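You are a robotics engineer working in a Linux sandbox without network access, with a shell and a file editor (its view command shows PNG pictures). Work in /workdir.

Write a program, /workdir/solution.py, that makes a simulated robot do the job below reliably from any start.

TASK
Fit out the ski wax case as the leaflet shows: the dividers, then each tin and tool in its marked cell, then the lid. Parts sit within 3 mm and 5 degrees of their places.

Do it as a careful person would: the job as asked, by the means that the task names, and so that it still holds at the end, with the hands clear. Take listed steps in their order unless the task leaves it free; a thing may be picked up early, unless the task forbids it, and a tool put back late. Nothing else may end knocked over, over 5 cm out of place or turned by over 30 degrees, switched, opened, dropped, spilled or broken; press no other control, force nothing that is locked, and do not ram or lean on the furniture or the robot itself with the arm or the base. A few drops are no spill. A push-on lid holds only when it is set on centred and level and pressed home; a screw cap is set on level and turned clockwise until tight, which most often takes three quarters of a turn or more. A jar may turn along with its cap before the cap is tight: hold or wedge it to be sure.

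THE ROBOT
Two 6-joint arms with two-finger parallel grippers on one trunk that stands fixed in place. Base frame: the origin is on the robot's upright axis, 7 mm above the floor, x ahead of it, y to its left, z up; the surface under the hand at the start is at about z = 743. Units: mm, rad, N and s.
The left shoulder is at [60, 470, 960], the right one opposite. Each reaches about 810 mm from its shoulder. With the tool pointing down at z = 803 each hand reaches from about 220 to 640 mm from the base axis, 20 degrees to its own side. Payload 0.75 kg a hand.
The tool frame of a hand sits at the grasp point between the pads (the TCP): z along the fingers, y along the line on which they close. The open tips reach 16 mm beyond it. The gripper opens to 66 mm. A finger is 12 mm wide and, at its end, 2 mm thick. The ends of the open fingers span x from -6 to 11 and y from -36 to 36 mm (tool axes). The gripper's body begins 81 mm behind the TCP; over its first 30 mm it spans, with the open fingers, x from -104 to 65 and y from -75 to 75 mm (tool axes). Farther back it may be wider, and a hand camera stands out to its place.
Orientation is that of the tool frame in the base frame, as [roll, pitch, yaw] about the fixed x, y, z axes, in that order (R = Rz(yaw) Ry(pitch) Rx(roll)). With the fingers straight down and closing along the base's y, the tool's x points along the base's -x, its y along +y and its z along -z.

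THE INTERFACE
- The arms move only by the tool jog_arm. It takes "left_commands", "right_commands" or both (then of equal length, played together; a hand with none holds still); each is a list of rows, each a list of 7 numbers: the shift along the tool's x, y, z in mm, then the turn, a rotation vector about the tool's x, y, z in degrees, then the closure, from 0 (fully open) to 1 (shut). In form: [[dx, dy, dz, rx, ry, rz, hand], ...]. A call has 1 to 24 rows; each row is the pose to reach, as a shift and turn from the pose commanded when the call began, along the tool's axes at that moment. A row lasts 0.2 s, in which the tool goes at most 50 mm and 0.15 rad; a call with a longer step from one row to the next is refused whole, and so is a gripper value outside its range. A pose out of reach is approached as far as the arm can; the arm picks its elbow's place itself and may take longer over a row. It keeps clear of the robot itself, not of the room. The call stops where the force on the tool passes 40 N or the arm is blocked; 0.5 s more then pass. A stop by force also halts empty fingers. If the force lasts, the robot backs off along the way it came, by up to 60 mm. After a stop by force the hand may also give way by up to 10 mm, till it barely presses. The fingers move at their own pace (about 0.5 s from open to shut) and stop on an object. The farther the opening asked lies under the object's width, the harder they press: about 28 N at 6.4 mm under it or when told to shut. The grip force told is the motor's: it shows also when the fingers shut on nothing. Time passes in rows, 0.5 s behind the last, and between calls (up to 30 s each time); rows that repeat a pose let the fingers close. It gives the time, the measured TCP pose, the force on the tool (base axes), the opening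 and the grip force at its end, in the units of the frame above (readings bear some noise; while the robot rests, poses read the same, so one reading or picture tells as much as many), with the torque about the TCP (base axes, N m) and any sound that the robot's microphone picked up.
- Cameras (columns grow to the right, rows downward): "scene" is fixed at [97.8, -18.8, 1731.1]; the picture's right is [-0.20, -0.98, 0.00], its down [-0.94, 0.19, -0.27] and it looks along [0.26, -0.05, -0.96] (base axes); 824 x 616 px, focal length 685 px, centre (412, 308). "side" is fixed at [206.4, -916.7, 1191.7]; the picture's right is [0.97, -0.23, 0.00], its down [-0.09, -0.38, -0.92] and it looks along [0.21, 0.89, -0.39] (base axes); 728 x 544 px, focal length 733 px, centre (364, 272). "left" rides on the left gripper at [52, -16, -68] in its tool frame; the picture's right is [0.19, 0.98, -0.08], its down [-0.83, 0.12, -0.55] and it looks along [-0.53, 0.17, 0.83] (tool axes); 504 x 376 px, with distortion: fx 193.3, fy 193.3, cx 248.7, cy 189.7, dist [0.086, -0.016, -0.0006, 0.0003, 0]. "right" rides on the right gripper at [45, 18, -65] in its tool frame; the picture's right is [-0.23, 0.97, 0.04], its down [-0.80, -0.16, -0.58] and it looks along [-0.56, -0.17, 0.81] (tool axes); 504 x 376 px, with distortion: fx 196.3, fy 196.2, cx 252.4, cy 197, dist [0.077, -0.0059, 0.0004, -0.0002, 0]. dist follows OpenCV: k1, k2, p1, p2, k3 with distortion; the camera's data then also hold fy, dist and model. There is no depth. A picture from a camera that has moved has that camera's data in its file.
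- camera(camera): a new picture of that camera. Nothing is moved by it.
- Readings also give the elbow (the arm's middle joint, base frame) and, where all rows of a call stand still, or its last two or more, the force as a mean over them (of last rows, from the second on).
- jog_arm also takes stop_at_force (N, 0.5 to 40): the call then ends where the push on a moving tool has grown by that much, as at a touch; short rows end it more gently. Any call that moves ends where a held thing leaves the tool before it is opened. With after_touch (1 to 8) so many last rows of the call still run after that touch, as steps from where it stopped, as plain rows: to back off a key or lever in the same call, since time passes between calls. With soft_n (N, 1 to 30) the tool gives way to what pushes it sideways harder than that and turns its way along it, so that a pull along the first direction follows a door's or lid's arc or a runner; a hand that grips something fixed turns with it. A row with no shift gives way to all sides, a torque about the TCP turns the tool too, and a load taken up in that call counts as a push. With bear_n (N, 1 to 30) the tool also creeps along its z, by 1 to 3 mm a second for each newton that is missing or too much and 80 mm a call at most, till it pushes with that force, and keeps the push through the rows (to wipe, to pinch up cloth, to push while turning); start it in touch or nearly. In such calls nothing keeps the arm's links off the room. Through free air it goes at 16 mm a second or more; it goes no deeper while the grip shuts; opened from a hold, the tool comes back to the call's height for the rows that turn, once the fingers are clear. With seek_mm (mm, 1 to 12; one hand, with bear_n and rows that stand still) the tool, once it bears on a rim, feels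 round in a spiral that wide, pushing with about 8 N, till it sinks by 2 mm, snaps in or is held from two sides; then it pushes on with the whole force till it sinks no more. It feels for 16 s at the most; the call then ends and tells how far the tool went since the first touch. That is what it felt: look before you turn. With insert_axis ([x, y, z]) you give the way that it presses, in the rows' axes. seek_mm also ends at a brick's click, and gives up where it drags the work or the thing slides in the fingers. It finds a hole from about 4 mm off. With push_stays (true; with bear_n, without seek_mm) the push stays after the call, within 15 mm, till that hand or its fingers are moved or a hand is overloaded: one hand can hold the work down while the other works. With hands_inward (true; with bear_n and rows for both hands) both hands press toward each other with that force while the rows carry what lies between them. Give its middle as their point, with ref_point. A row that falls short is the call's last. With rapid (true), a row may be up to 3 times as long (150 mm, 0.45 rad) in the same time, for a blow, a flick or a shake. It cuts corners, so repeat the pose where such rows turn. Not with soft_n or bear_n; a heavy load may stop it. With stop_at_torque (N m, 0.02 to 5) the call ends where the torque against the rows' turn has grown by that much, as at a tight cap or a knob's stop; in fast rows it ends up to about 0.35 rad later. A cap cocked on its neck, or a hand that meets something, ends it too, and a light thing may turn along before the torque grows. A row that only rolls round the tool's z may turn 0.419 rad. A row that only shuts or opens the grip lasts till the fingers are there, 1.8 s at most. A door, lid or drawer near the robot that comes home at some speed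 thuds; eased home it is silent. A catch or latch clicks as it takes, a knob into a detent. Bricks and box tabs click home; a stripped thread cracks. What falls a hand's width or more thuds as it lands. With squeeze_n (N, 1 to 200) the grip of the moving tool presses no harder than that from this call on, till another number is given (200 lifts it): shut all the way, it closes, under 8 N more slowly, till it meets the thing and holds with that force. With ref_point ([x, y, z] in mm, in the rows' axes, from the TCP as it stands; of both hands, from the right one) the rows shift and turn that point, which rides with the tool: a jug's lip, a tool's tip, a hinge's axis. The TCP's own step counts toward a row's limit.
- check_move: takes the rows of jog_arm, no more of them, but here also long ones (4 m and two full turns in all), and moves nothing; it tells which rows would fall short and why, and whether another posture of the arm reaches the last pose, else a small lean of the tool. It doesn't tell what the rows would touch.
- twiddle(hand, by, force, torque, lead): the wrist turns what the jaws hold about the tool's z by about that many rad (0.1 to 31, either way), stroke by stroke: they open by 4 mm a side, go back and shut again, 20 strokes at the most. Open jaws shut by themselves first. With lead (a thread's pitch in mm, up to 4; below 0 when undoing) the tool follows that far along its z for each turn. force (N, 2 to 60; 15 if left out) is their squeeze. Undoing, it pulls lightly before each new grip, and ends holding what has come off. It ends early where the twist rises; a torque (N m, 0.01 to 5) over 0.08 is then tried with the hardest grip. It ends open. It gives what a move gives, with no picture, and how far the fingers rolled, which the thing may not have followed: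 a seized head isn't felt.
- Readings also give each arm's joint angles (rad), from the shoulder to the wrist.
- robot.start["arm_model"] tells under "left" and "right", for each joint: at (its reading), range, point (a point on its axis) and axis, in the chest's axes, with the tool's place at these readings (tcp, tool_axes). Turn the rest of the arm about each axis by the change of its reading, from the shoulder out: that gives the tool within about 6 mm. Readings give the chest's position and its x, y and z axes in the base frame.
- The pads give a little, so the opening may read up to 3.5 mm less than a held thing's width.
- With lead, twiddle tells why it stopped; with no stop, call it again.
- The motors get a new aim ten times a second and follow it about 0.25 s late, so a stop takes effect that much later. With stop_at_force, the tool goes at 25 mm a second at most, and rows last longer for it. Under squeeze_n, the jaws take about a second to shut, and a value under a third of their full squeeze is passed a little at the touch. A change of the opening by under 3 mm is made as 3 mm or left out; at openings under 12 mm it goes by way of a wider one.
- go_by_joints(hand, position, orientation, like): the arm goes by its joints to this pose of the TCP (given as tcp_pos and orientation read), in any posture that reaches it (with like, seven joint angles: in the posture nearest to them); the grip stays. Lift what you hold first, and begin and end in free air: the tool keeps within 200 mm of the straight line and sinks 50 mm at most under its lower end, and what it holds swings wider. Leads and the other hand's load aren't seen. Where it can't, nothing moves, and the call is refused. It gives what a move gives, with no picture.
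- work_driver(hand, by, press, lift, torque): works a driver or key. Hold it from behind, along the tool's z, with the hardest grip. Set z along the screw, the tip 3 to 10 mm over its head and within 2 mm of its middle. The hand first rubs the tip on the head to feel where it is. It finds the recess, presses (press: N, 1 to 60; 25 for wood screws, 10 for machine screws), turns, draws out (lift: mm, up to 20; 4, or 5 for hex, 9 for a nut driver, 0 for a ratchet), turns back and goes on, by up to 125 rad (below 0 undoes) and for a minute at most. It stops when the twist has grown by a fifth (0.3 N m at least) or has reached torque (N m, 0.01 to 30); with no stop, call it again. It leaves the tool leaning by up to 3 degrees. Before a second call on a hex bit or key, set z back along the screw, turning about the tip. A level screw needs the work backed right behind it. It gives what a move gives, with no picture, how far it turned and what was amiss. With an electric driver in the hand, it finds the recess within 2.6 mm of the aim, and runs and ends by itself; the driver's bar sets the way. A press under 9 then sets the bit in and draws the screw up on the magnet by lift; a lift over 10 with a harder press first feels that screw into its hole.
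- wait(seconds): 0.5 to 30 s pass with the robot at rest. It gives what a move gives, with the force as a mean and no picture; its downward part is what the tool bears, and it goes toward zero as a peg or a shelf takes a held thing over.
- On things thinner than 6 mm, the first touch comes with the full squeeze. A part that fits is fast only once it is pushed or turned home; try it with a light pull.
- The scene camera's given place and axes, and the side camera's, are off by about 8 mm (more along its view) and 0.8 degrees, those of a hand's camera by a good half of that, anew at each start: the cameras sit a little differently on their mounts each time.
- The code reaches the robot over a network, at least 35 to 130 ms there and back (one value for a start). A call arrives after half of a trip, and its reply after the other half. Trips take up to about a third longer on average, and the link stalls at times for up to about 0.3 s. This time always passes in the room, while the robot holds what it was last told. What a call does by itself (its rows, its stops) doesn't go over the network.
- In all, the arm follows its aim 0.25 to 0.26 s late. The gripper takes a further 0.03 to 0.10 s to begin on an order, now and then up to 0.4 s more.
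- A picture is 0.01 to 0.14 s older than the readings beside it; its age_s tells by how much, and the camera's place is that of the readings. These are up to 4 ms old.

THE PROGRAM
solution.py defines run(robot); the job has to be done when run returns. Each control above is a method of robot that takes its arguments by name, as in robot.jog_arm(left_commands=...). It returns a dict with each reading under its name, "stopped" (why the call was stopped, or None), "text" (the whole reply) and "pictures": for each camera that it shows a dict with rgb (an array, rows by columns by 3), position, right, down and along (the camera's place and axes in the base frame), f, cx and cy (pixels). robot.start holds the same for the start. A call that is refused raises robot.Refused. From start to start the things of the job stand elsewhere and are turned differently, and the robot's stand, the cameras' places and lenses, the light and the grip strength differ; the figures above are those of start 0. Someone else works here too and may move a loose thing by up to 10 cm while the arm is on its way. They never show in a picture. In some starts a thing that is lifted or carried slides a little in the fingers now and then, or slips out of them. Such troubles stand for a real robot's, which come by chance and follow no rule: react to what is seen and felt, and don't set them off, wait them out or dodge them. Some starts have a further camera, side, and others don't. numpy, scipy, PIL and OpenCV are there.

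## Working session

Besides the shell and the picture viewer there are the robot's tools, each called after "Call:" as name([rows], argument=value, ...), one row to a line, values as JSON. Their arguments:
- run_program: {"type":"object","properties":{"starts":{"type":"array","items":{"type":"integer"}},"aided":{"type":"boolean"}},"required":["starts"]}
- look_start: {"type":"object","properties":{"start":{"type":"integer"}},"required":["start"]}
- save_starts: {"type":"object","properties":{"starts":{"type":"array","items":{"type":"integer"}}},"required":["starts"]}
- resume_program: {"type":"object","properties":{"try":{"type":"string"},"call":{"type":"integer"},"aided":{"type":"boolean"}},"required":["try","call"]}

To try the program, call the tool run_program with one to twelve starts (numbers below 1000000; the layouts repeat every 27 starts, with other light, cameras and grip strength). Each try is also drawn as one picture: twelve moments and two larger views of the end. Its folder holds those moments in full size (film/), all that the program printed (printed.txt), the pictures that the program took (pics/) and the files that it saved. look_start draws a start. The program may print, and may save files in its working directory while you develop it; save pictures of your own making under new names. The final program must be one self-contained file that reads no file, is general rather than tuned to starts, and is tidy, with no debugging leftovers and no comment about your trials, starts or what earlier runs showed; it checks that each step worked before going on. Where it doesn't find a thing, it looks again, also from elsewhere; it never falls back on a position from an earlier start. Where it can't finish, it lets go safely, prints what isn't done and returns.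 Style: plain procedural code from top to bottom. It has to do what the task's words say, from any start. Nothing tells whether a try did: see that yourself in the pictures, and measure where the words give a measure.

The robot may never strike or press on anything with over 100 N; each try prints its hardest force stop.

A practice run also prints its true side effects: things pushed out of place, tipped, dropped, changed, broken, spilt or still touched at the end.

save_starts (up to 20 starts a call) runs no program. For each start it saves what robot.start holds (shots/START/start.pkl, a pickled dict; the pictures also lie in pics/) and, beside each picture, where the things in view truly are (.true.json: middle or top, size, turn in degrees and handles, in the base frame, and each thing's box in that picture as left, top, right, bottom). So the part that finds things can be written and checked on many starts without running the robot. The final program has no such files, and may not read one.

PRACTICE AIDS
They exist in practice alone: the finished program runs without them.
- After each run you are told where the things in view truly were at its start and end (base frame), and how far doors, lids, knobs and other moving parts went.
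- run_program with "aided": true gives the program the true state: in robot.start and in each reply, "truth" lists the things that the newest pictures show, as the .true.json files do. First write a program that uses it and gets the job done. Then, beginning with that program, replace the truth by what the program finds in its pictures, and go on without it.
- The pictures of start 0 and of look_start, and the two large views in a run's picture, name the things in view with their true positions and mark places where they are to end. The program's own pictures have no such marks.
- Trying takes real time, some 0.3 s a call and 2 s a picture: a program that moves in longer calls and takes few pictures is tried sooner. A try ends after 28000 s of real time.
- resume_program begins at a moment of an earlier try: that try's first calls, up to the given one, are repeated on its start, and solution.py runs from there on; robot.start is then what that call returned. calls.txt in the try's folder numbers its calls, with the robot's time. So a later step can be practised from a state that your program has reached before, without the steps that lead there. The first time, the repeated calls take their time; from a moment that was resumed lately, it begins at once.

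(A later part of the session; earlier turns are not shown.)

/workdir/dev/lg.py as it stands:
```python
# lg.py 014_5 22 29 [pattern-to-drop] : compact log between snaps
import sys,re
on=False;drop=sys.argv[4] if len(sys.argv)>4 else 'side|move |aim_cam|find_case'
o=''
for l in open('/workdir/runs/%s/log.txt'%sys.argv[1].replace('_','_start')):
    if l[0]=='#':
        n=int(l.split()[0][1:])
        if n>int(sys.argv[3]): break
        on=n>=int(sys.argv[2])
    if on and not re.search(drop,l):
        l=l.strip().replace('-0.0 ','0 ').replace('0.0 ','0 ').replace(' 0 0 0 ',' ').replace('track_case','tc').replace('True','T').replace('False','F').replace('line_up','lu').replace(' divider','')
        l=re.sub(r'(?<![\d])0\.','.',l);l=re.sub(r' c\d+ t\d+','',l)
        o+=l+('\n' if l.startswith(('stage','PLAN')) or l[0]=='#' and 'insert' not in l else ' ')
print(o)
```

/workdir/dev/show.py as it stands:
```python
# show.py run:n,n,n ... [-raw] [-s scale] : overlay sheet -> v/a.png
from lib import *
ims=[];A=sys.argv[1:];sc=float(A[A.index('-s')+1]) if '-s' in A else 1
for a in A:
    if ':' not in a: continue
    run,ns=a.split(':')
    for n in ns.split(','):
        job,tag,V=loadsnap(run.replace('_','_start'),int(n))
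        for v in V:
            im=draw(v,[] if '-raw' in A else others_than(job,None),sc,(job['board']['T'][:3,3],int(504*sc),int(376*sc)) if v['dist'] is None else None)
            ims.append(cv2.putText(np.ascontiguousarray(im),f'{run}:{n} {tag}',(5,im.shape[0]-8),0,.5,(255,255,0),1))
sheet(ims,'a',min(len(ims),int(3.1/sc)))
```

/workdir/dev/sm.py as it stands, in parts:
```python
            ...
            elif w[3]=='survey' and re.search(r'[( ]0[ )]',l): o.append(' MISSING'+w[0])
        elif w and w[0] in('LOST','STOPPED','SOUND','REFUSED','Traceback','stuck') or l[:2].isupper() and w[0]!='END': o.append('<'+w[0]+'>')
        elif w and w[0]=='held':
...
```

Call:
run_program(starts=[13,25,14,26,10,1,2,3,4,6,7,9], aided=true)

```text
start 13: the program ran to its end; ended at 1153 s after 695 calls; force stops 0; side effects: none; picture: runs/015_start13/film.png
truly, at the start (base frame, mm): long divider middle [336.0, 224.0, 773.0], turned 99.0 degrees; short divider middle [424.0, 237.0, 773.0], turned 99.0 degrees; long divider middle [380.0, 231.0, 773.0], turned 99.0 degrees; short divider middle [453.0, 243.0, 773.0], turned 96.0 degrees; white wax tin middle [516.0, 186.0, 787.0], turned 14.0 degrees; green wax tin middle [520.0, 234.0, 787.0], turned 56.0 degrees; blue wax tin middle [660.0, 301.0, 779.0], turned 95.0 degrees; purple wax tin middle [586.0, 319.0, 787.0], turned 45.0 degrees; red wax tin middle [567.0, 270.0, 787.0], turned 59.0 degrees; yellow wax tin middle [524.0, 299.0, 787.0], turned -121.0 degrees; waxing cork middle [592.0, 83.0, 785.0], turned -81.0 degrees; black ski brush middle [608.0, -24.0, 785.0], turned -81.0 degrees; orange cleaner flask middle [415.0, -311.0, 788.0], turned 70.0 degrees; wax case lid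 middle [565.0, -249.0, 804.0], turned 13.0 degrees; ski wax case middle [454.0, 7.0, 776.0], turned -81.0 degrees; green project board middle [488.0, 12.0, 761.0], turned -81.0 degrees
truly, at the end (base frame, mm): long divider middle [432.0, 5.0, 779.0], turned -81.0 degrees; short divider middle [454.0, 5.0, 779.0], turned -171.0 degrees; long divider middle [476.0, 11.0, 779.0], turned -81.0 degrees; short divider middle [448.0, 49.0, 779.0], turned -171.0 degrees; white wax tin middle [488.0, 78.0, 793.0], turned 10.0 degrees; green wax tin middle [443.0, 70.0, 793.0], turned 105.0 degrees; blue wax tin middle [400.0, 62.0, 793.0], turned 170.0 degrees; purple wax tin middle [494.0, 35.0, 793.0], turned 56.0 degrees; red wax tin middle [451.0, 27.0, 793.0], turned 44.0 degrees; yellow wax tin middle [408.0, 21.0, 793.0], turned 134.0 degrees; waxing cork middle [505.0, -29.0, 791.0], turned -81.0 degrees; black ski brush middle [417.0, -42.0, 791.0], turned -81.0 degrees; orange cleaner flask middle [461.0, -36.0, 793.0], turned 99.0 degrees; wax case lid middle [454.0, 8.0, 810.0], turned 99.0 degrees
The case is fitted out and closed.

start 25: the program ran to its end; ended at 1440 s after 937 calls; force stops 0; side effects: none; picture: runs/015_start25/film.png
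truly, at the start (base frame, mm): long divider middle [381.0, 119.0, 773.0], turned 96.0 degrees; short divider middle [464.0, 128.0, 773.0], turned 96.0 degrees; long divider middle [432.0, 109.0, 773.0], turned 103.0 degrees; short divider middle [505.0, 132.0, 773.0], turned 96.0 degrees; white wax tin middle [652.0, 222.0, 778.0], turned -54.0 degrees; green wax tin middle [597.0, 91.0, 786.0], turned -162.0 degrees; blue wax tin middle [551.0, 126.0, 786.0], turned -36.0 degrees; purple wax tin middle [546.0, 60.0, 786.0], turned 44.0 degrees; red wax tin middle [620.0, 134.0, 786.0], turned -104.0 degrees; yellow wax tin middle [563.0, 199.0, 786.0], turned -120.0 degrees; waxing cork middle [615.0, -23.0, 784.0], turned -84.0 degrees; black ski brush middle [627.0, -124.0, 784.0], turned -84.0 degrees; orange cleaner flask middle [371.0, -301.0, 783.0], turned 117.0 degrees; wax case lid middle [556.0, -310.0, 801.0], turned -169.0 degrees; ski wax case middle [483.0, -89.0, 775.0], turned -84.0 degrees; green project board middle [515.0, -85.0, 761.0], turned -84.0 degrees
truly, at the end (base frame, mm): long divider middle [468.0, -92.0, 778.0], turned -83.0 degrees; short divider middle [489.0, -93.0, 778.0], turned 7.0 degrees; long divider middle [509.0, -87.0, 778.0], turned -83.0 degrees; short divider middle [483.0, -51.0, 778.0], turned 7.0 degrees; white wax tin middle [524.0, -26.0, 791.0], turned -83.0 degrees; green wax tin middle [481.0, -32.0, 791.0], turned 174.0 degrees; blue wax tin middle [441.0, -35.0, 791.0], turned -35.0 degrees; purple wax tin middle [529.0, -65.0, 791.0], turned 25.0 degrees; red wax tin middle [488.0, -73.0, 791.0], turned -131.0 degrees; yellow wax tin middle [445.0, -78.0, 791.0], turned -116.0 degrees; waxing cork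 middle [536.0, -124.0, 789.0], turned -82.0 degrees; black ski brush middle [453.0, -136.0, 789.0], turned -81.0 degrees; orange cleaner flask middle [495.0, -130.0, 792.0], turned 98.0 degrees; wax case lid middle [490.0, -90.0, 807.0], turned -83.0 degrees
The case is fitted out and closed.

start 14: the program ran to its end; ended at 1180 s after 710 calls; force stops 0; side effects: none; picture: runs/015_start14/film.png
truly, at the start (base frame, mm): long divider middle [280.0, 127.0, 774.0], turned 99.0 degrees; short divider middle [368.0, 140.0, 774.0], turned 99.0 degrees; long divider middle [324.0, 133.0, 774.0], turned 99.0 degrees; short divider middle [412.0, 147.0, 774.0], turned 99.0 degrees; white wax tin middle [512.0, 219.0, 788.0], turned -100.0 degrees; green wax tin middle [458.0, 207.0, 788.0], turned 132.0 degrees; blue wax tin middle [596.0, 223.0, 780.0], turned 44.0 degrees; purple wax tin middle [468.0, 133.0, 788.0], turned 90.0 degrees; red wax tin middle [488.0, 88.0, 788.0], turned -88.0 degrees; yellow wax tin middle [545.0, 180.0, 788.0], turned -112.0 degrees; waxing cork middle [536.0, -13.0, 786.0], turned -81.0 degrees; black ski brush middle [553.0, -121.0, 786.0], turned -81.0 degrees; orange cleaner flask middle [276.0, -208.0, 785.0], turned -72.0 degrees; wax case lid middle [517.0, -368.0, 805.0], turned 75.0 degrees; ski wax case middle [398.0, -90.0, 777.0], turned -81.0 degrees; green project board middle [433.0, -84.0, 762.0], turned -81.0 degrees
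truly, at the end (base frame, mm): long divider middle [363.0, -73.0, 780.0], turned -80.0 degrees; short divider middle [386.0, -72.0, 780.0], turned 10.0 degrees; long divider middle [407.0, -65.0, 780.0], turned -80.0 degrees; short divider middle [378.0, -28.0, 780.0], turned -170.0 degrees; white wax tin middle [418.0, 0.0, 794.0], turned -143.0 degrees; green wax tin middle [375.0, -7.0, 794.0], turned 155.0 degrees; blue wax tin middle [329.0, -15.0, 794.0], turned -14.0 degrees; purple wax tin middle [425.0, -43.0, 794.0], turned 105.0 degrees; red wax tin middle [381.0, -50.0, 794.0], turned -129.0 degrees; yellow wax tin middle [338.0, -59.0, 794.0], turned -96.0 degrees; waxing cork middle [436.0, -106.0, 792.0], turned -80.0 degrees; black ski brush middle [348.0, -122.0, 792.0], turned 101.0 degrees; orange cleaner flask middle [394.0, -113.0, 794.0], turned 100.0 degrees; wax case lid middle [385.0, -68.0, 811.0], turned 101.0 degrees
The case is fitted out and closed.

start 26: the program ran to its end; ended at 1301 s after 764 calls; force stops 0; side effects: none; picture: runs/015_start26/film.png
truly, at the start (base frame, mm): long divider middle [358.0, 106.0, 765.0], turned 90.0 degrees; short divider middle [444.0, 105.0, 765.0], turned 90.0 degrees; long divider middle [401.0, 105.0, 765.0], turned 90.0 degrees; short divider middle [486.0, 105.0, 765.0], turned 90.0 degrees; white wax tin middle [691.0, 155.0, 771.0], turned 71.0 degrees; green wax tin middle [596.0, 27.0, 778.0], turned -118.0 degrees; blue wax tin middle [602.0, 75.0, 778.0], turned -146.0 degrees; purple wax tin middle [529.0, 58.0, 778.0], turned -23.0 degrees; red wax tin middle [591.0, 168.0, 778.0], turned -8.0 degrees; yellow wax tin middle [538.0, 170.0, 778.0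], turned 46.0 degrees; waxing cork middle [581.0, -66.0, 776.0], turned -90.0 degrees; black ski brush middle [580.0, -170.0, 776.0], turned -90.0 degrees; orange cleaner flask middle [308.0, -209.0, 776.0], turned 121.0 degrees; wax case lid middle [544.0, -364.0, 794.0], turned 128.0 degrees; ski wax case middle [438.0, -117.0, 768.0], turned -90.0 degrees; green project board middle [471.0, -118.0, 753.0], turned -90.0 degrees
truly, at the end (base frame, mm): long divider middle [463.0, -117.0, 771.0], turned -90.0 degrees; short divider middle [441.0, -119.0, 771.0], turned 0.0 degrees; long divider middle [420.0, -116.0, 771.0], turned -91.0 degrees; short divider middle [441.0, -76.0, 771.0], turned 0.0 degrees; white wax tin middle [486.0, -57.0, 784.0], turned 90.0 degrees; green wax tin middle [443.0, -55.0, 784.0], turned -177.0 degrees; blue wax tin middle [400.0, -55.0, 784.0], turned -160.0 degrees; purple wax tin middle [486.0, -98.0, 784.0], turned 22.0 degrees; red wax tin middle [441.0, -98.0, 784.0], turned 67.0 degrees; yellow wax tin middle [400.0, -98.0, 784.0], turned 29.0 degrees; waxing cork middle [484.0, -160.0, 782.0], turned -90.0 degrees; black ski brush middle [400.0, -158.0, 782.0], turned -91.0 degrees; orange cleaner flask middle [441.0, -159.0, 784.0], turned 89.0 degrees; wax case lid middle [442.0, -117.0, 800.0], turned 90.0 degrees
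The case is fitted out and closed.

start 10: the program ran to its end; ended at 1102 s after 702 calls; force stops 0; side effects: none; picture: runs/015_start10/film.png
truly, at the start (base frame, mm): long divider middle [355.0, 47.0, 773.0], turned 83.0 degrees; short divider middle [439.0, 37.0, 773.0], turned 83.0 degrees; long divider middle [397.0, 42.0, 773.0], turned 83.0 degrees; short divider middle [468.0, 41.0, 773.0], turned 80.0 degrees; white wax tin middle [586.0, 40.0, 786.0], turned -107.0 degrees; green wax tin middle [572.0, -29.0, 786.0], turned 89.0 degrees; blue wax tin middle [521.0, 9.0, 786.0], turned -92.0 degrees; purple wax tin middle [536.0, 88.0, 786.0], turned -74.0 degrees; red wax tin middle [656.0, 66.0, 778.0], turned 176.0 degrees; yellow wax tin middle [530.0, -48.0, 786.0], turned -121.0 degrees; waxing cork middle [556.0, -148.0, 784.0], turned -97.0 degrees; black ski brush middle [544.0, -252.0, 784.0], turned -97.0 degrees; orange cleaner flask middle [334.0, -334.0, 786.0], turned -128.0 degrees; wax case lid middle [457.0, -418.0, 802.0], turned -112.0 degrees; ski wax case middle [409.0, -183.0, 775.0], turned -97.0 degrees; green project board middle [441.0, -187.0, 761.0], turned -97.0 degrees
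truly, at the end (base frame, mm): long divider middle [431.0, -185.0, 778.0], turned -97.0 degrees; short divider middle [409.0, -185.0, 778.0], turned -7.0 degrees; long divider middle [389.0, -180.0, 778.0], turned -97.0 degrees; short divider middle [415.0, -143.0, 778.0], turned -7.0 degrees; white wax tin middle [459.0, -126.0, 792.0], turned -139.0 degrees; green wax tin middle [416.0, -123.0, 792.0], turned 132.0 degrees; blue wax tin middle [376.0, -117.0, 792.0], turned -91.0 degrees; purple wax tin middle [452.0, -169.0, 792.0], turned -102.0 degrees; red wax tin middle [412.0, -164.0, 792.0], turned 178.0 degrees; yellow wax tin middle [368.0, -159.0, 792.0], turned -75.0 degrees; waxing cork middle [448.0, -229.0, 790.0], turned 83.0 degrees; black ski brush middle [364.0, -219.0, 790.0], turned -97.0 degrees; orange cleaner flask middle [405.0, -224.0, 792.0], turned -97.0 degrees; wax case lid middle [410.0, -183.0, 808.0], turned -97.0 degrees
The case is fitted out and closed.

start 1: the program ran to its end; ended at 1111 s after 681 calls; force stops 0; side effects: none; picture: runs/015_start1/film.png
truly, at the start (base frame, mm): long divider middle [258.0, 112.0, 762.0], turned 94.0 degrees; short divider middle [341.0, 117.0, 762.0], turned 94.0 degrees; long divider middle [317.0, 101.0, 762.0], turned 88.0 degrees; short divider middle [390.0, 129.0, 763.0], turned 86.0 degrees; white wax tin middle [495.0, 106.0, 775.0], turned 161.0 degrees; green wax tin middle [636.0, 172.0, 767.0], turned 51.0 degrees; blue wax tin middle [449.0, 182.0, 775.0], turned -104.0 degrees; purple wax tin middle [485.0, 44.0, 775.0], turned 34.0 degrees; red wax tin middle [440.0, 101.0, 775.0], turned -134.0 degrees; yellow wax tin middle [417.0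, 55.0, 775.0], turned -15.0 degrees; waxing cork middle [486.0, -41.0, 773.0], turned -86.0 degrees; black ski brush middle [492.0, -143.0, 773.0], turned -86.0 degrees; orange cleaner flask middle [279.0, -330.0, 775.0], turned 175.0 degrees; wax case lid middle [442.0, -308.0, 790.0], turned 91.0 degrees; ski wax case middle [350.0, -101.0, 764.0], turned -86.0 degrees; green project board middle [383.0, -99.0, 750.0], turned -86.0 degrees
truly, at the end (base frame, mm): long divider middle [372.0, -97.0, 767.0], turned -86.0 degrees; short divider middle [351.0, -101.0, 767.0], turned -176.0 degrees; long divider middle [331.0, -100.0, 767.0], turned -86.0 degrees; short divider middle [349.0, -59.0, 767.0], turned -176.0 degrees; white wax tin middle [389.0, -37.0, 780.0], turned 118.0 degrees; green wax tin middle [348.0, -39.0, 780.0], turned 47.0 degrees; blue wax tin middle [308.0, -41.0, 780.0], turned 137.0 degrees; purple wax tin middle [392.0, -77.0, 780.0], turned 4.0 degrees; red wax tin middle [350.0, -79.0, 780.0], turned 90.0 degrees; yellow wax tin middle [309.0, -83.0, 780.0], turned -1.0 degrees; waxing cork middle [396.0, -137.0, 778.0], turned -87.0 degrees; black ski brush middle [313.0, -143.0, 778.0], turned -86.0 degrees; orange cleaner flask middle [354.0, -141.0, 781.0], turned 94.0 degrees; wax case lid middle [352.0, -99.0, 796.0], turned 93.0 degrees
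The case is fitted out and closed.

start 2: the program ran to its end; ended at 1011 s after 649 calls; force stops 0; side effects: none; picture: runs/015_start2/film.png
truly, at the start (base frame, mm): long divider middle [308.0, 192.0, 772.0], turned 92.0 degrees; short divider middle [395.0, 195.0, 772.0], turned 92.0 degrees; long divider middle [339.0, 201.0, 772.0], turned 91.0 degrees; short divider middle [438.0, 197.0, 772.0], turned 92.0 degrees; white wax tin middle [485.0, 175.0, 786.0], turned -48.0 degrees; green wax tin middle [526.0, 125.0, 786.0], turned -162.0 degrees; blue wax tin middle [555.0, 259.0, 786.0], turned -87.0 degrees; purple wax tin middle [542.0, 195.0, 786.0], turned -72.0 degrees; red wax tin middle [467.0, 258.0, 786.0], turned -45.0 degrees; yellow wax tin middle [644.0, 277.0, 778.0], turned 14.0 degrees; waxing cork middle [541.0, 28.0, 784.0], turned -88.0 degrees; black ski brush middle [545.0, -78.0, 784.0], turned -88.0 degrees; orange cleaner flask middle [287.0, -83.0, 786.0], turned -101.0 degrees; wax case lid middle [467.0, -255.0, 802.0], turned 85.0 degrees; ski wax case middle [399.0, -31.0, 775.0], turned -88.0 degrees; green project board middle [433.0, -29.0, 760.0], turned -88.0 degrees
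truly, at the end (base frame, mm): long divider middle [421.0, -30.0, 778.0], turned -88.0 degrees; short divider middle [397.0, 10.0, 778.0], turned -178.0 degrees; long divider middle [377.0, -32.0, 778.0], turned -88.0 degrees; short divider middle [399.0, -34.0, 778.0], turned -178.0 degrees; white wax tin middle [441.0, 32.0, 791.0], turned -65.0 degrees; green wax tin middle [397.0, 32.0, 791.0], turned -147.0 degrees; blue wax tin middle [353.0, 30.0, 791.0], turned -40.0 degrees; purple wax tin middle [441.0, -10.0, 791.0], turned -113.0 degrees; red wax tin middle [399.0, -12.0, 791.0], turned -59.0 degrees; yellow wax tin middle [356.0, -14.0, 791.0], turned 58.0 degrees; waxing cork middle [444.0, -74.0, 790.0], turned -88.0 degrees; black ski brush middle [357.0, -76.0, 790.0], turned -88.0 degrees; orange cleaner flask middle [401.0, -75.0, 792.0], turned -88.0 degrees; wax case lid middle [400.0, -30.0, 808.0], turned 92.0 degrees
The case is fitted out and closed.

start 3: the program ran to its end; ended at 1027 s after 646 calls; force stops 0; side effects: none; picture: runs/015_start3/film.png
truly, at the start (base frame, mm): long divider middle [310.0, 137.0, 761.0], turned 92.0 degrees; short divider middle [394.0, 140.0, 761.0], turned 92.0 degrees; long divider middle [352.0, 139.0, 761.0], turned 92.0 degrees; short divider middle [417.0, 149.0, 761.0], turned 90.0 degrees; white wax tin middle [688.0, 178.0, 766.0], turned -30.0 degrees; green wax tin middle [486.0, 198.0, 774.0], turned -178.0 degrees; blue wax tin middle [548.0, 187.0, 774.0], turned -112.0 degrees; purple wax tin middle [542.0, 117.0, 774.0], turned -4.0 degrees; red wax tin middle [518.0, 67.0, 774.0], turned 85.0 degrees; yellow wax tin middle [480.0, 125.0, 774.0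], turned 150.0 degrees; waxing cork middle [534.0, -22.0, 772.0], turned -88.0 degrees; black ski brush middle [538.0, -125.0, 772.0], turned -88.0 degrees; orange cleaner flask middle [306.0, -299.0, 774.0], turned -5.0 degrees; wax case lid middle [470.0, -299.0, 789.0], turned -170.0 degrees; ski wax case middle [397.0, -78.0, 763.0], turned -88.0 degrees; green project board middle [429.0, -77.0, 749.0], turned -88.0 degrees
truly, at the end (base frame, mm): long divider middle [379.0, -80.0, 766.0], turned -88.0 degrees; short divider middle [400.0, -82.0, 766.0], turned 2.0 degrees; long divider middle [420.0, -79.0, 766.0], turned -88.0 degrees; short divider middle [398.0, -40.0, 766.0], turned -178.0 degrees; white wax tin middle [440.0, -19.0, 779.0], turned -104.0 degrees; green wax tin middle [397.0, -19.0, 779.0], turned -148.0 degrees; blue wax tin middle [357.0, -22.0, 779.0], turned -116.0 degrees; purple wax tin middle [441.0, -60.0, 779.0], turned -19.0 degrees; red wax tin middle [399.0, -61.0, 779.0], turned 85.0 degrees; yellow wax tin middle [357.0, -64.0, 779.0], turned 150.0 degrees; waxing cork middle [443.0, -120.0, 777.0], turned -88.0 degrees; black ski brush middle [359.0, -122.0, 777.0], turned 92.0 degrees; orange cleaner flask middle [400.0, -122.0, 780.0], turned -88.0 degrees; wax case lid middle [399.0, -81.0, 795.0], turned -88.0 degrees
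The case is fitted out and closed.

start 4: the program ran to its end; ended at 1034 s after 660 calls; force stops 0; side effects: none; picture: runs/015_start4/film.png
truly, at the start (base frame, mm): long divider middle [281.0, 78.0, 761.0], turned 83.0 degrees; short divider middle [354.0, 69.0, 761.0], turned 80.0 degrees; long divider middle [311.0, 77.0, 761.0], turned 80.0 degrees; short divider middle [398.0, 61.0, 761.0], turned 80.0 degrees; white wax tin middle [505.0, 41.0, 774.0], turned -99.0 degrees; green wax tin middle [514.0, 88.0, 774.0], turned 167.0 degrees; blue wax tin middle [585.0, 46.0, 767.0], turned -1.0 degrees; purple wax tin middle [446.0, -31.0, 774.0], turned 112.0 degrees; red wax tin middle [495.0, -18.0, 774.0], turned -81.0 degrees; yellow wax tin middle [448.0, 34.0, 774.0], turned 108.0 degrees; waxing cork middle [463.0, -131.0, 772.0], turned -100.0 degrees; black ski brush middle [444.0, -237.0, 772.0], turned -100.0 degrees; orange cleaner flask middle [213.0, -390.0, 775.0], turned -103.0 degrees; wax case lid middle [331.0, -395.0, 791.0], turned 92.0 degrees; ski wax case middle [308.0, -158.0, 764.0], turned -100.0 degrees; green project board middle [342.0, -164.0, 748.0], turned -100.0 degrees
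truly, at the end (base frame, mm): long divider middle [293.0, -157.0, 767.0], turned -101.0 degrees; short divider middle [323.0, -122.0, 767.0], turned -11.0 degrees; long divider middle [336.0, -166.0, 767.0], turned -101.0 degrees; short divider middle [314.0, -164.0, 767.0], turned 169.0 degrees; white wax tin middle [372.0, -106.0, 780.0], turned -98.0 degrees; green wax tin middle [328.0, -102.0, 780.0], turned 152.0 degrees; blue wax tin middle [284.0, -92.0, 780.0], turned -33.0 degrees; purple wax tin middle [361.0, -150.0, 780.0], turned 141.0 degrees; red wax tin middle [319.0, -143.0, 780.0], turned -96.0 degrees; yellow wax tin middle [276.0, -134.0, 780.0], turned 74.0 degrees; waxing cork middle [349.0, -214.0, 778.0], turned -101.0 degrees; black ski brush middle [264.0, -196.0, 778.0], turned -102.0 degrees; orange cleaner flask middle [213.0, -390.0, 775.0], turned -103.0 degrees; wax case lid middle [331.0, -395.0, 791.0], turned 92.0 degrees
Not in place: flask, lid.

start 6: the program ran to its end; ended at 1018 s after 655 calls; force stops 0; side effects: none; picture: runs/015_start6/film.png
truly, at the start (base frame, mm): long divider middle [308.0, 102.0, 761.0], turned 83.0 degrees; short divider middle [394.0, 92.0, 761.0], turned 83.0 degrees; long divider middle [351.0, 97.0, 761.0], turned 83.0 degrees; short divider middle [421.0, 99.0, 761.0], turned 76.0 degrees; white wax tin middle [529.0, 31.0, 775.0], turned -159.0 degrees; green wax tin middle [519.0, 147.0, 775.0], turned 55.0 degrees; blue wax tin middle [653.0, 112.0, 767.0], turned -38.0 degrees; purple wax tin middle [497.0, 78.0, 775.0], turned 53.0 degrees; red wax tin middle [464.0, 21.0, 775.0], turned 34.0 degrees; yellow wax tin middle [545.0, 81.0, 775.0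], turned 150.0 degrees; waxing cork middle [511.0, -96.0, 773.0], turned -97.0 degrees; black ski brush middle [498.0, -201.0, 773.0], turned -97.0 degrees; orange cleaner flask middle [247.0, -388.0, 775.0], turned -8.0 degrees; wax case lid middle [409.0, -405.0, 791.0], turned -3.0 degrees; ski wax case middle [362.0, -131.0, 764.0], turned -97.0 degrees; green project board middle [395.0, -135.0, 749.0], turned -97.0 degrees
truly, at the end (base frame, mm): long divider middle [341.0, -128.0, 767.0], turned -96.0 degrees; short divider middle [367.0, -90.0, 767.0], turned -6.0 degrees; long divider middle [384.0, -133.0, 767.0], turned -96.0 degrees; short divider middle [362.0, -133.0, 767.0], turned 174.0 degrees; white wax tin middle [412.0, -74.0, 780.0], turned -143.0 degrees; green wax tin middle [369.0, -69.0, 780.0], turned 53.0 degrees; blue wax tin middle [326.0, -65.0, 780.0], turned -23.0 degrees; purple wax tin middle [407.0, -118.0, 780.0], turned -49.0 degrees; red wax tin middle [364.0, -112.0, 780.0], turned 19.0 degrees; yellow wax tin middle [321.0, -106.0, 780.0], turned 104.0 degrees; waxing cork middle [401.0, -177.0, 779.0], turned -97.0 degrees; black ski brush middle [315.0, -168.0, 779.0], turned -96.0 degrees; orange cleaner flask middle [358.0, -174.0, 781.0], turned -96.0 degrees; wax case lid middle [363.0, -130.0, 797.0], turned 83.0 degrees
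The case is fitted out and closed.

start 7: the program ran to its end; ended at 1482 s after 816 calls; force stops 0; side effects: none; picture: runs/015_start7/film.png
truly, at the start (base frame, mm): long divider middle [289.0, 162.0, 773.0], turned 77.0 degrees; short divider middle [373.0, 149.0, 773.0], turned 95.0 degrees; long divider middle [329.0, 145.0, 773.0], turned 95.0 degrees; short divider middle [417.0, 153.0, 773.0], turned 95.0 degrees; white wax tin middle [512.0, 111.0, 787.0], turned -49.0 degrees; green wax tin middle [471.0, 212.0, 787.0], turned -177.0 degrees; blue wax tin middle [631.0, 192.0, 779.0], turned -117.0 degrees; purple wax tin middle [539.0, 154.0, 787.0], turned -169.0 degrees; red wax tin middle [460.0, 67.0, 787.0], turned -150.0 degrees; yellow wax tin middle [452.0, 168.0, 787.0], turned 150.0 degrees; waxing cork middle [530.0, -16.0, 785.0], turned -85.0 degrees; black ski brush middle [539.0, -124.0, 785.0], turned -85.0 degrees; orange cleaner flask middle [298.0, -262.0, 787.0], turned -103.0 degrees; wax case lid middle [483.0, -345.0, 803.0], turned 64.0 degrees; ski wax case middle [387.0, -82.0, 776.0], turned -85.0 degrees; green project board middle [422.0, -79.0, 761.0], turned -85.0 degrees
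truly, at the end (base frame, mm): long divider middle [363.0, -85.0, 779.0], turned -86.0 degrees; short divider middle [382.0, -41.0, 779.0], turned 4.0 degrees; long divider middle [408.0, -81.0, 779.0], turned -86.0 degrees; short divider middle [386.0, -86.0, 779.0], turned -176.0 degrees; white wax tin middle [424.0, -16.0, 793.0], turned -122.0 degrees; green wax tin middle [381.0, -19.0, 793.0], turned -76.0 degrees; blue wax tin middle [337.0, -23.0, 793.0], turned -98.0 degrees; purple wax tin middle [427.0, -60.0, 793.0], turned 159.0 degrees; red wax tin middle [383.0, -65.0, 793.0], turned -151.0 degrees; yellow wax tin middle [338.0, -68.0, 793.0], turned 148.0 degrees; waxing cork middle [433.0, -123.0, 791.0], turned -86.0 degrees; black ski brush middle [344.0, -131.0, 791.0], turned 94.0 degrees; orange cleaner flask middle [389.0, -128.0, 793.0], turned -86.0 degrees; wax case lid middle [386.0, -83.0, 809.0], turned 94.0 degrees
The case is fitted out and closed.

start 9: the program ran to its end; ended at 974 s after 612 calls; force stops 0; side effects: none; picture: runs/015_start9/film.png
truly, at the start (base frame, mm): long divider middle [330.0, 325.0, 762.0], turned 89.0 degrees; short divider middle [419.0, 323.0, 762.0], turned 89.0 degrees; long divider middle [374.0, 324.0, 762.0], turned 89.0 degrees; short divider middle [463.0, 322.0, 762.0], turned 89.0 degrees; white wax tin middle [503.0, 379.0, 776.0], turned 151.0 degrees; green wax tin middle [565.0, 225.0, 776.0], turned 129.0 degrees; blue wax tin middle [663.0, 360.0, 768.0], turned 67.0 degrees; purple wax tin middle [586.0, 352.0, 776.0], turned -80.0 degrees; red wax tin middle [508.0, 330.0, 776.0], turned -110.0 degrees; yellow wax tin middle [498.0, 270.0, 776.0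], turned 51.0 degrees; waxing cork middle [558.0, 143.0, 774.0], turned -91.0 degrees; black ski brush middle [555.0, 35.0, 774.0], turned -91.0 degrees; orange cleaner flask middle [308.0, -234.0, 777.0], turned -180.0 degrees; wax case lid middle [463.0, -202.0, 793.0], turned 174.0 degrees; ski wax case middle [409.0, 92.0, 765.0], turned -91.0 degrees; green project board middle [443.0, 91.0, 750.0], turned -91.0 degrees
truly, at the end (base frame, mm): long divider middle [387.0, 92.0, 768.0], turned -91.0 degrees; short divider middle [409.0, 89.0, 768.0], turned 179.0 degrees; long divider middle [432.0, 91.0, 768.0], turned -91.0 degrees; short divider middle [410.0, 133.0, 768.0], turned -1.0 degrees; white wax tin middle [455.0, 154.0, 782.0], turned 136.0 degrees; green wax tin middle [410.0, 156.0, 782.0], turned 141.0 degrees; blue wax tin middle [367.0, 155.0, 782.0], turned 79.0 degrees; purple wax tin middle [454.0, 109.0, 782.0], turned -142.0 degrees; red wax tin middle [410.0, 110.0, 782.0], turned 89.0 degrees; yellow wax tin middle [367.0, 112.0, 782.0], turned -73.0 degrees; waxing cork middle [454.0, 46.0, 780.0], turned -91.0 degrees; black ski brush middle [365.0, 47.0, 780.0], turned -91.0 degrees; orange cleaner flask middle [408.0, 47.0, 783.0], turned 89.0 degrees; wax case lid middle [409.0, 91.0, 799.0], turned -91.0 degrees
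The case is fitted out and closed.
```

```bash
cd /workdir; cd dev; sed -i "s/w\[0\]!='END'/w[0] not in('END','TEXT')/" sm.py; python sm.py 015; python score.py 015
```

```text
1: cal20/0.90 lon{-1,4,-4°} lon lon sho<stuck>{-0,4,12°} sho{-1,3,1°} whi gre blu pur yel red* red?#85 red cor bru fla lid | 1110s 23min
2: cal20/0.78 lon lon~ sho sho whi gre blu pur red yel cor bru!UNSEATED#102 bru!UNSEATED#105 fla lid | 1010s 21min
3: cal20/0.86 lon lon lon sho sho* sho whi gre?#54 gre blu pur red yel cor bru fla lid{-1,4,2°}~ | 1027s 22min
4: cal19/0.82 lon lon lon sho sho whi~{-4,0,9°}~!UNSEATED#49 whi~~!UNSEATED#59 whi!UNSEATED#62~{0,-4,2°}~!UNSEATED#70 gre~~ blu~ whi pur red yel cor bru NOPLAN NOPLAN NOPLAN | 1016s 23min
6: cal20/0.47 lon lon lon sho sho~ whi gre blu pur red yel* yel cor bru fla lid~ | 1018s 21min
7: cal20/0.71 lon lon lon sho sho* sho sho sho sho sho sho whi gre!UNSEATED#98 gre!UNSEATED#101 blu{-8,16,-2°} pur red{1,-3,-1°} yel cor bru fla lid | 1481s 29min
9: cal18/0.38 lon lon lon sho sho whi gre blu pur red yel cor bru fla lid | 973s 21min
10: cal20/0.93 lon lon lon sho sho gre blu whi* whi yel pur* pur red*(12) red cor{-0,2,-5°} bru?#111 bru fla lid | 1101s 22min
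13: cal20/0.43 MISSING#1 lon lon lon sho sho whi?#40 whi MISSING#49 gre blu pur red yel cor bru*(16){2,2,-9°} bru fla lid~~ | 1152s 25min
14: cal20/0.57 lon lon{-0,0,-4°}~~ lon sho sho whi gre{3,-3,-24°}<GIVEUP><SEARCHED> gre{-0,3,16°}{-2,2,6°}<GIVEUP> gre* blu gre pur red yel cor bru fla lid | 1179s 25min
25: cal20/0.84 lon lon* lon{-1,-1,-6°}~~ lon*<stuck>{1,1,-8°} lon sho* sho sho* sho whi gre blu~~!UNSEATED#84 blu!UNSEATED#87 red~ yel~~!UNSEATED#112 yel!UNSEATED#115 pur*(12) pur bru*(13){-0,-0,-4°} bru cor*(20){-4,2,13°} cor~ fla lid | 1440s 30min
26: cal19/0.67 lon lon lon sho* sho~ sho* sho blu whi gre<STOPPED><LOST> gre{-0,2,7°} pur yel red* red cor bru?#123 bru fla lid | 1300s 27min
1 case: #017 insert lon [ 0  3 -1] #028 insert sho [-1 -2  1] #036 insert sho [ 2  1 -1] | moved: 
     lon1.0 lon0.5 sho0.7 sho0.3 whi1.6 gre1.3 blu2.8 pur0.7 yel0.8 red1.0 cor0.6 bru0.8 fla1.4 lid1.4
2 case: #018 insert lon [-1  2  0] #027 insert sho [ 1 -2  0] | moved: 
     lon0.5 lon0.5 sho0.9 sho0.2 whi1.1 gre1.1 blu0.9 pur0.9 red0.7 yel0.9 cor1.3 bru0.4 fla0.9 lid1.4
3 case: #019 insert lon [ 2 -3  0] | moved: green #054:54/0° 
     lon0.7 lon1.0 sho1.1 sho0.8 whi0.5 gre1.3 blu1.1 pur0.5 red0.9 yel0.8 cor0.5 bru1.5 fla1.5 lid1.4
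4 case: #028 insert sho [2 1 0] #048 insert whi [ 1 -2 -1] #069 insert whi [2 1 0] #079 insert gre [ 1 -4  0] | moved: 
     lon1.1 lon0.3 sho1.3 sho1.1 gre3.0 blu1.6 whi3.1 pur1.6 red1.3 yel2.0 cor0.1 bru2.2
6 case: | moved: 
     lon0.6 lon0.9 sho0.2 sho0.7 whi1.2 gre0.8 blu1.2 pur2.3 red1.1 yel1.3 cor0.7 bru0.7 fla1.1 lid0.0
7 case: | moved: 
     lon1.0 lon0.5 sho1.3 sho0.2 whi1.9 gre0.8 blu0.5 pur2.0 red2.0 yel2.7 cor1.2 bru1.1 fla0.8 lid0.0
9 case: | moved: red wa#023:55/0° 
     lon0.6 lon0.9 sho0.7 sho1.0 whi0.6 gre1.5 blu1.3 pur0.6 red0.7 yel2.2 cor1.4 bru1.2 fla0.4 lid0.0
10 case: | moved: black #111:66/0° 
     lon0.6 lon0.4 sho0.5 sho0.7 gre2.1 blu1.1 whi0.9 yel2.1 pur2.5 red0.4 cor1.0 bru1.4 fla0.3 lid1.0
13 case: | moved: white #040:59/0° white #041:12/0° 
     lon0.5 lon0.5 sho0.5 sho0.5 whi0.3 gre1.3 blu1.8 pur1.3 red0.0 yel1.2 cor0.3 bru0.7 fla0.2 lid0.0
14 case: #058 insert gre [-13  21   1] | moved: 
     lon0.2 lon0.2 sho0.3 sho0.5 whi1.3 blu1.6 gre1.2 pur0.7 red0.7 yel1.2 cor1.1 bru1.9 fla1.3 lid1.0
25 case: #015 insert lon [3 2 1] #042 insert sho [-2  1  0] #083 insert blu [ 2 -1  0] #111 insert yel [ 2 -3  0] | moved: 
     lon0.6 lon0.9 sho1.4 sho1.3 whi1.6 gre2.4 blu0.7 red2.3 yel1.9 pur1.3 bru0.6 cor1.4 fla1.0 lid1.4
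26 case: #082 insert gre [3 0 0] | moved: black #123:54/0° 
     lon1.0 lon0.7 sho0.8 sho1.3 blu1.9 whi2.6 gre2.2 pur2.5 yel1.7 red0.6 cor0.6 bru2.2 fla0.6 lid1.0
```

```bash
cd /workdir/dev; python lg.py 015_4 41 52; echo; python lg.py 015_14 53 58; echo; python lg.py 015_7 39 46 | cut -c1-200
```

```text
#41 pick white tin T
refine white tin .90 .92 .92 [.1 .1 .2] .57 #42 last look T
gripped 33.70 35.69 [-2.1 -.3 -3.0 0 0 .0] tc T .78 [1.1 -.2 -.0] held (.77 .69) [-.6 -.1 .4 0 -.1 .0] 33.70 #43 insert white tin 75 0 stage 75 74.31 [-.1 .4 74.2 0 -.3 .0] [-.4 1.9 -.8]
tc T .63 [.8 -.3 -.0] held (.77 .74) [-.1 -.1 .1 0 -.2 .0] 33.70 #44 insert white tin 36.78 0 stage 36.78 33.00 [-2.6 -.6 32.9 -.1 .3 -.2] [-1.0 .6 1.2]
tc T .49 [.2 -.3 .1] tc F .77 [-1.1 1.2 -.1] held (.57 .57) [.1 0 -.2 0 -.2 .0] 33.70 #45 insert white tin 19.28 0 stage 19.28 16.98 [-.8 1.0 16.9 .3 .1 .2] [.5 -1.2 .8]
tc T .36 [.6 -.2 .2] tc F .78 [-.9 1.2 -.1] held (.51 .49 .29 .37 .35 .40 .22) [-.1 .1 0 0 -.3 -.0] 33.70 #46 insert white tin -3 0 stage -3 2.23 [1.4 -1.0 1.9 -.2 -1.0 -.1] [-3.4 5.0 6.3]
tc T .36 [.7 .2 .1] tc F .78 [-.4 1.8 -.2] held (.60 .53) [0 -.1 -.0] 33.70 #47 insert white tin -10.00 .50 stage -10.00 2.13 [3.0 -.2 1.8 0 -.9 .0] [-3.6 7.8 12.0]
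tc T .46 [2.9 2.0 -.4] tc F .76 [1.6 3.3 -.6] held (.59 .64) [-3.8 .1 .4 0 8.8 .0] 33.70 #48 insert white tin -17.00 1.00 stage -17.00 4.66 [4.7 -1.2 2.2 0 7.1 .5] [-.7 2.5 16.0]
tc T .76 [.2 -.7 .1] #49 placed white tin F (.58 .64) [2.9 0 .7 .3 -1.2 .3] 2.67 .87
#50 survey (.82 .63 .86 .78 .68 .90 .67 .69 .82 .75)
PLAN (white tin right .55 1 45.69 7.50 .00 [0 0 11.8])
refine white tin .84 .91 .95 [-.5 -.9 2.0] 7.88 #51 pick white tin T
refine white tin .84 .91 .93 [.1 .3 -.9] 6.96 #52 last look T
gripped 33.70 35.69 [.3 .3 .5 0 0 -.0] tc T .82 [-.1 .1 .1] held (.90 .85) [-.2 .3 0 0 .2 -.0] 33.70 

#53 insert green tin 75 0 stage 75 73.51 [-.8 -1.9 73.4 -.1 -.2 -.1] [-3.6 5.8 -1.7]
tc T .86 [-.3 -.1 .2] held (.77 .53) [.1 .1 -.1 0 -.1 -.0] 34.00 #54 insert green tin 36.53 0 stage 36.53 35.61 [-.2 1.0 35.6 -.1 0 -.1] [.2 -1.4 .5]
tc T .81 [0 -.2 -.1] held (.71 .62) [0 0 .3 0 .2 -.0] 34.00 #55 insert green tin 19.03 0 stage 19.03 16.08 [-.3 1.1 15.9 .2 .4 .2] [.6 -1.1 .7]
tc T .60 [0 .2 -.0] held (.51 .53 .57 .60 .47 .33 .27) [3.2 -.4 -3.3 0 -23.7 -.0] 34.00 #56 insert green tin -3 0 stage -3 13.13 [.1 -.3 3.5 -.1 -24.0 -.1] [-.7 1.1 5.7]
GIVEUP .50 [-1.0 1.2 .2 0 1.6 -.6] SEARCHED .75 [-23.1 -10.9 .0] #57 survey (.70 .89 .76 .89 .66 .83 .69 .58 .65)
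PLAN (green tin left 2.98 1 44.00 9.02 .05 [2.1 .7 7.5])
tc T .76 [-.5 .1 -.3] held (.44 .67) [-.5 .4 3.1 0 15.8 -.0] 34.00 #58 insert green tin 75 0 stage 75 77.99 [-.8 .9 72.1 -.3 15.9 .2] [-2.9 6.8 -.3]
tc T .77 [-.3 -.8 .2] held (.73 .56) [-.3 0 -.3 0 .3 -.0] 34.00 

#39 last look T
gripped .00 4.90 [.6 .9 .4 0 0 .0] #40 survey (.53 .77 .73 .90 .82 .93 .75 .79 .70 .72 .65)
#41 closer short .39
#42 closer short .43
#43 closer short .29
#44 closer short .32
#45 closer short .33
#46 closer short .42
```

```bash
cd /workdir/dev; grep "^PLAN (white" ../runs/015_start4/log.txt;  grep "^PLAN (blue\|^PLAN (yell" ../runs/015_start25/log.txt; python show.py 015_4:46 015_14:56 015_7:39,41
```

```text
PLAN (white tin left 2.43 1 45.69 22.50 0.00 [0.0 0.0 11.8])
PLAN (white tin right 0.55 1 45.69 7.50 0.00 [0.0 0.0 11.8])
PLAN (white tin right 1.40 1 45.69 7.50 0.00 [0.0 0.0 11.8])
PLAN (white tin right 2.59 1 45.69 7.50 0.00 [0.0 0.0 11.8])
PLAN (blue tin left 1.67 1 43.42 22.50 0.00 [0.0 0.0 10.1])
PLAN (blue tin right 1.24 1 43.42 7.50 0.00 [0.0 0.0 10.1])
PLAN (yellow tin left 5.35 1 43.42 30.00 0.00 [0.0 0.0 16.1])
PLAN (yellow tin right 2.00 1 43.42 15.00 0.00 [0.0 0.0 10.1])
```

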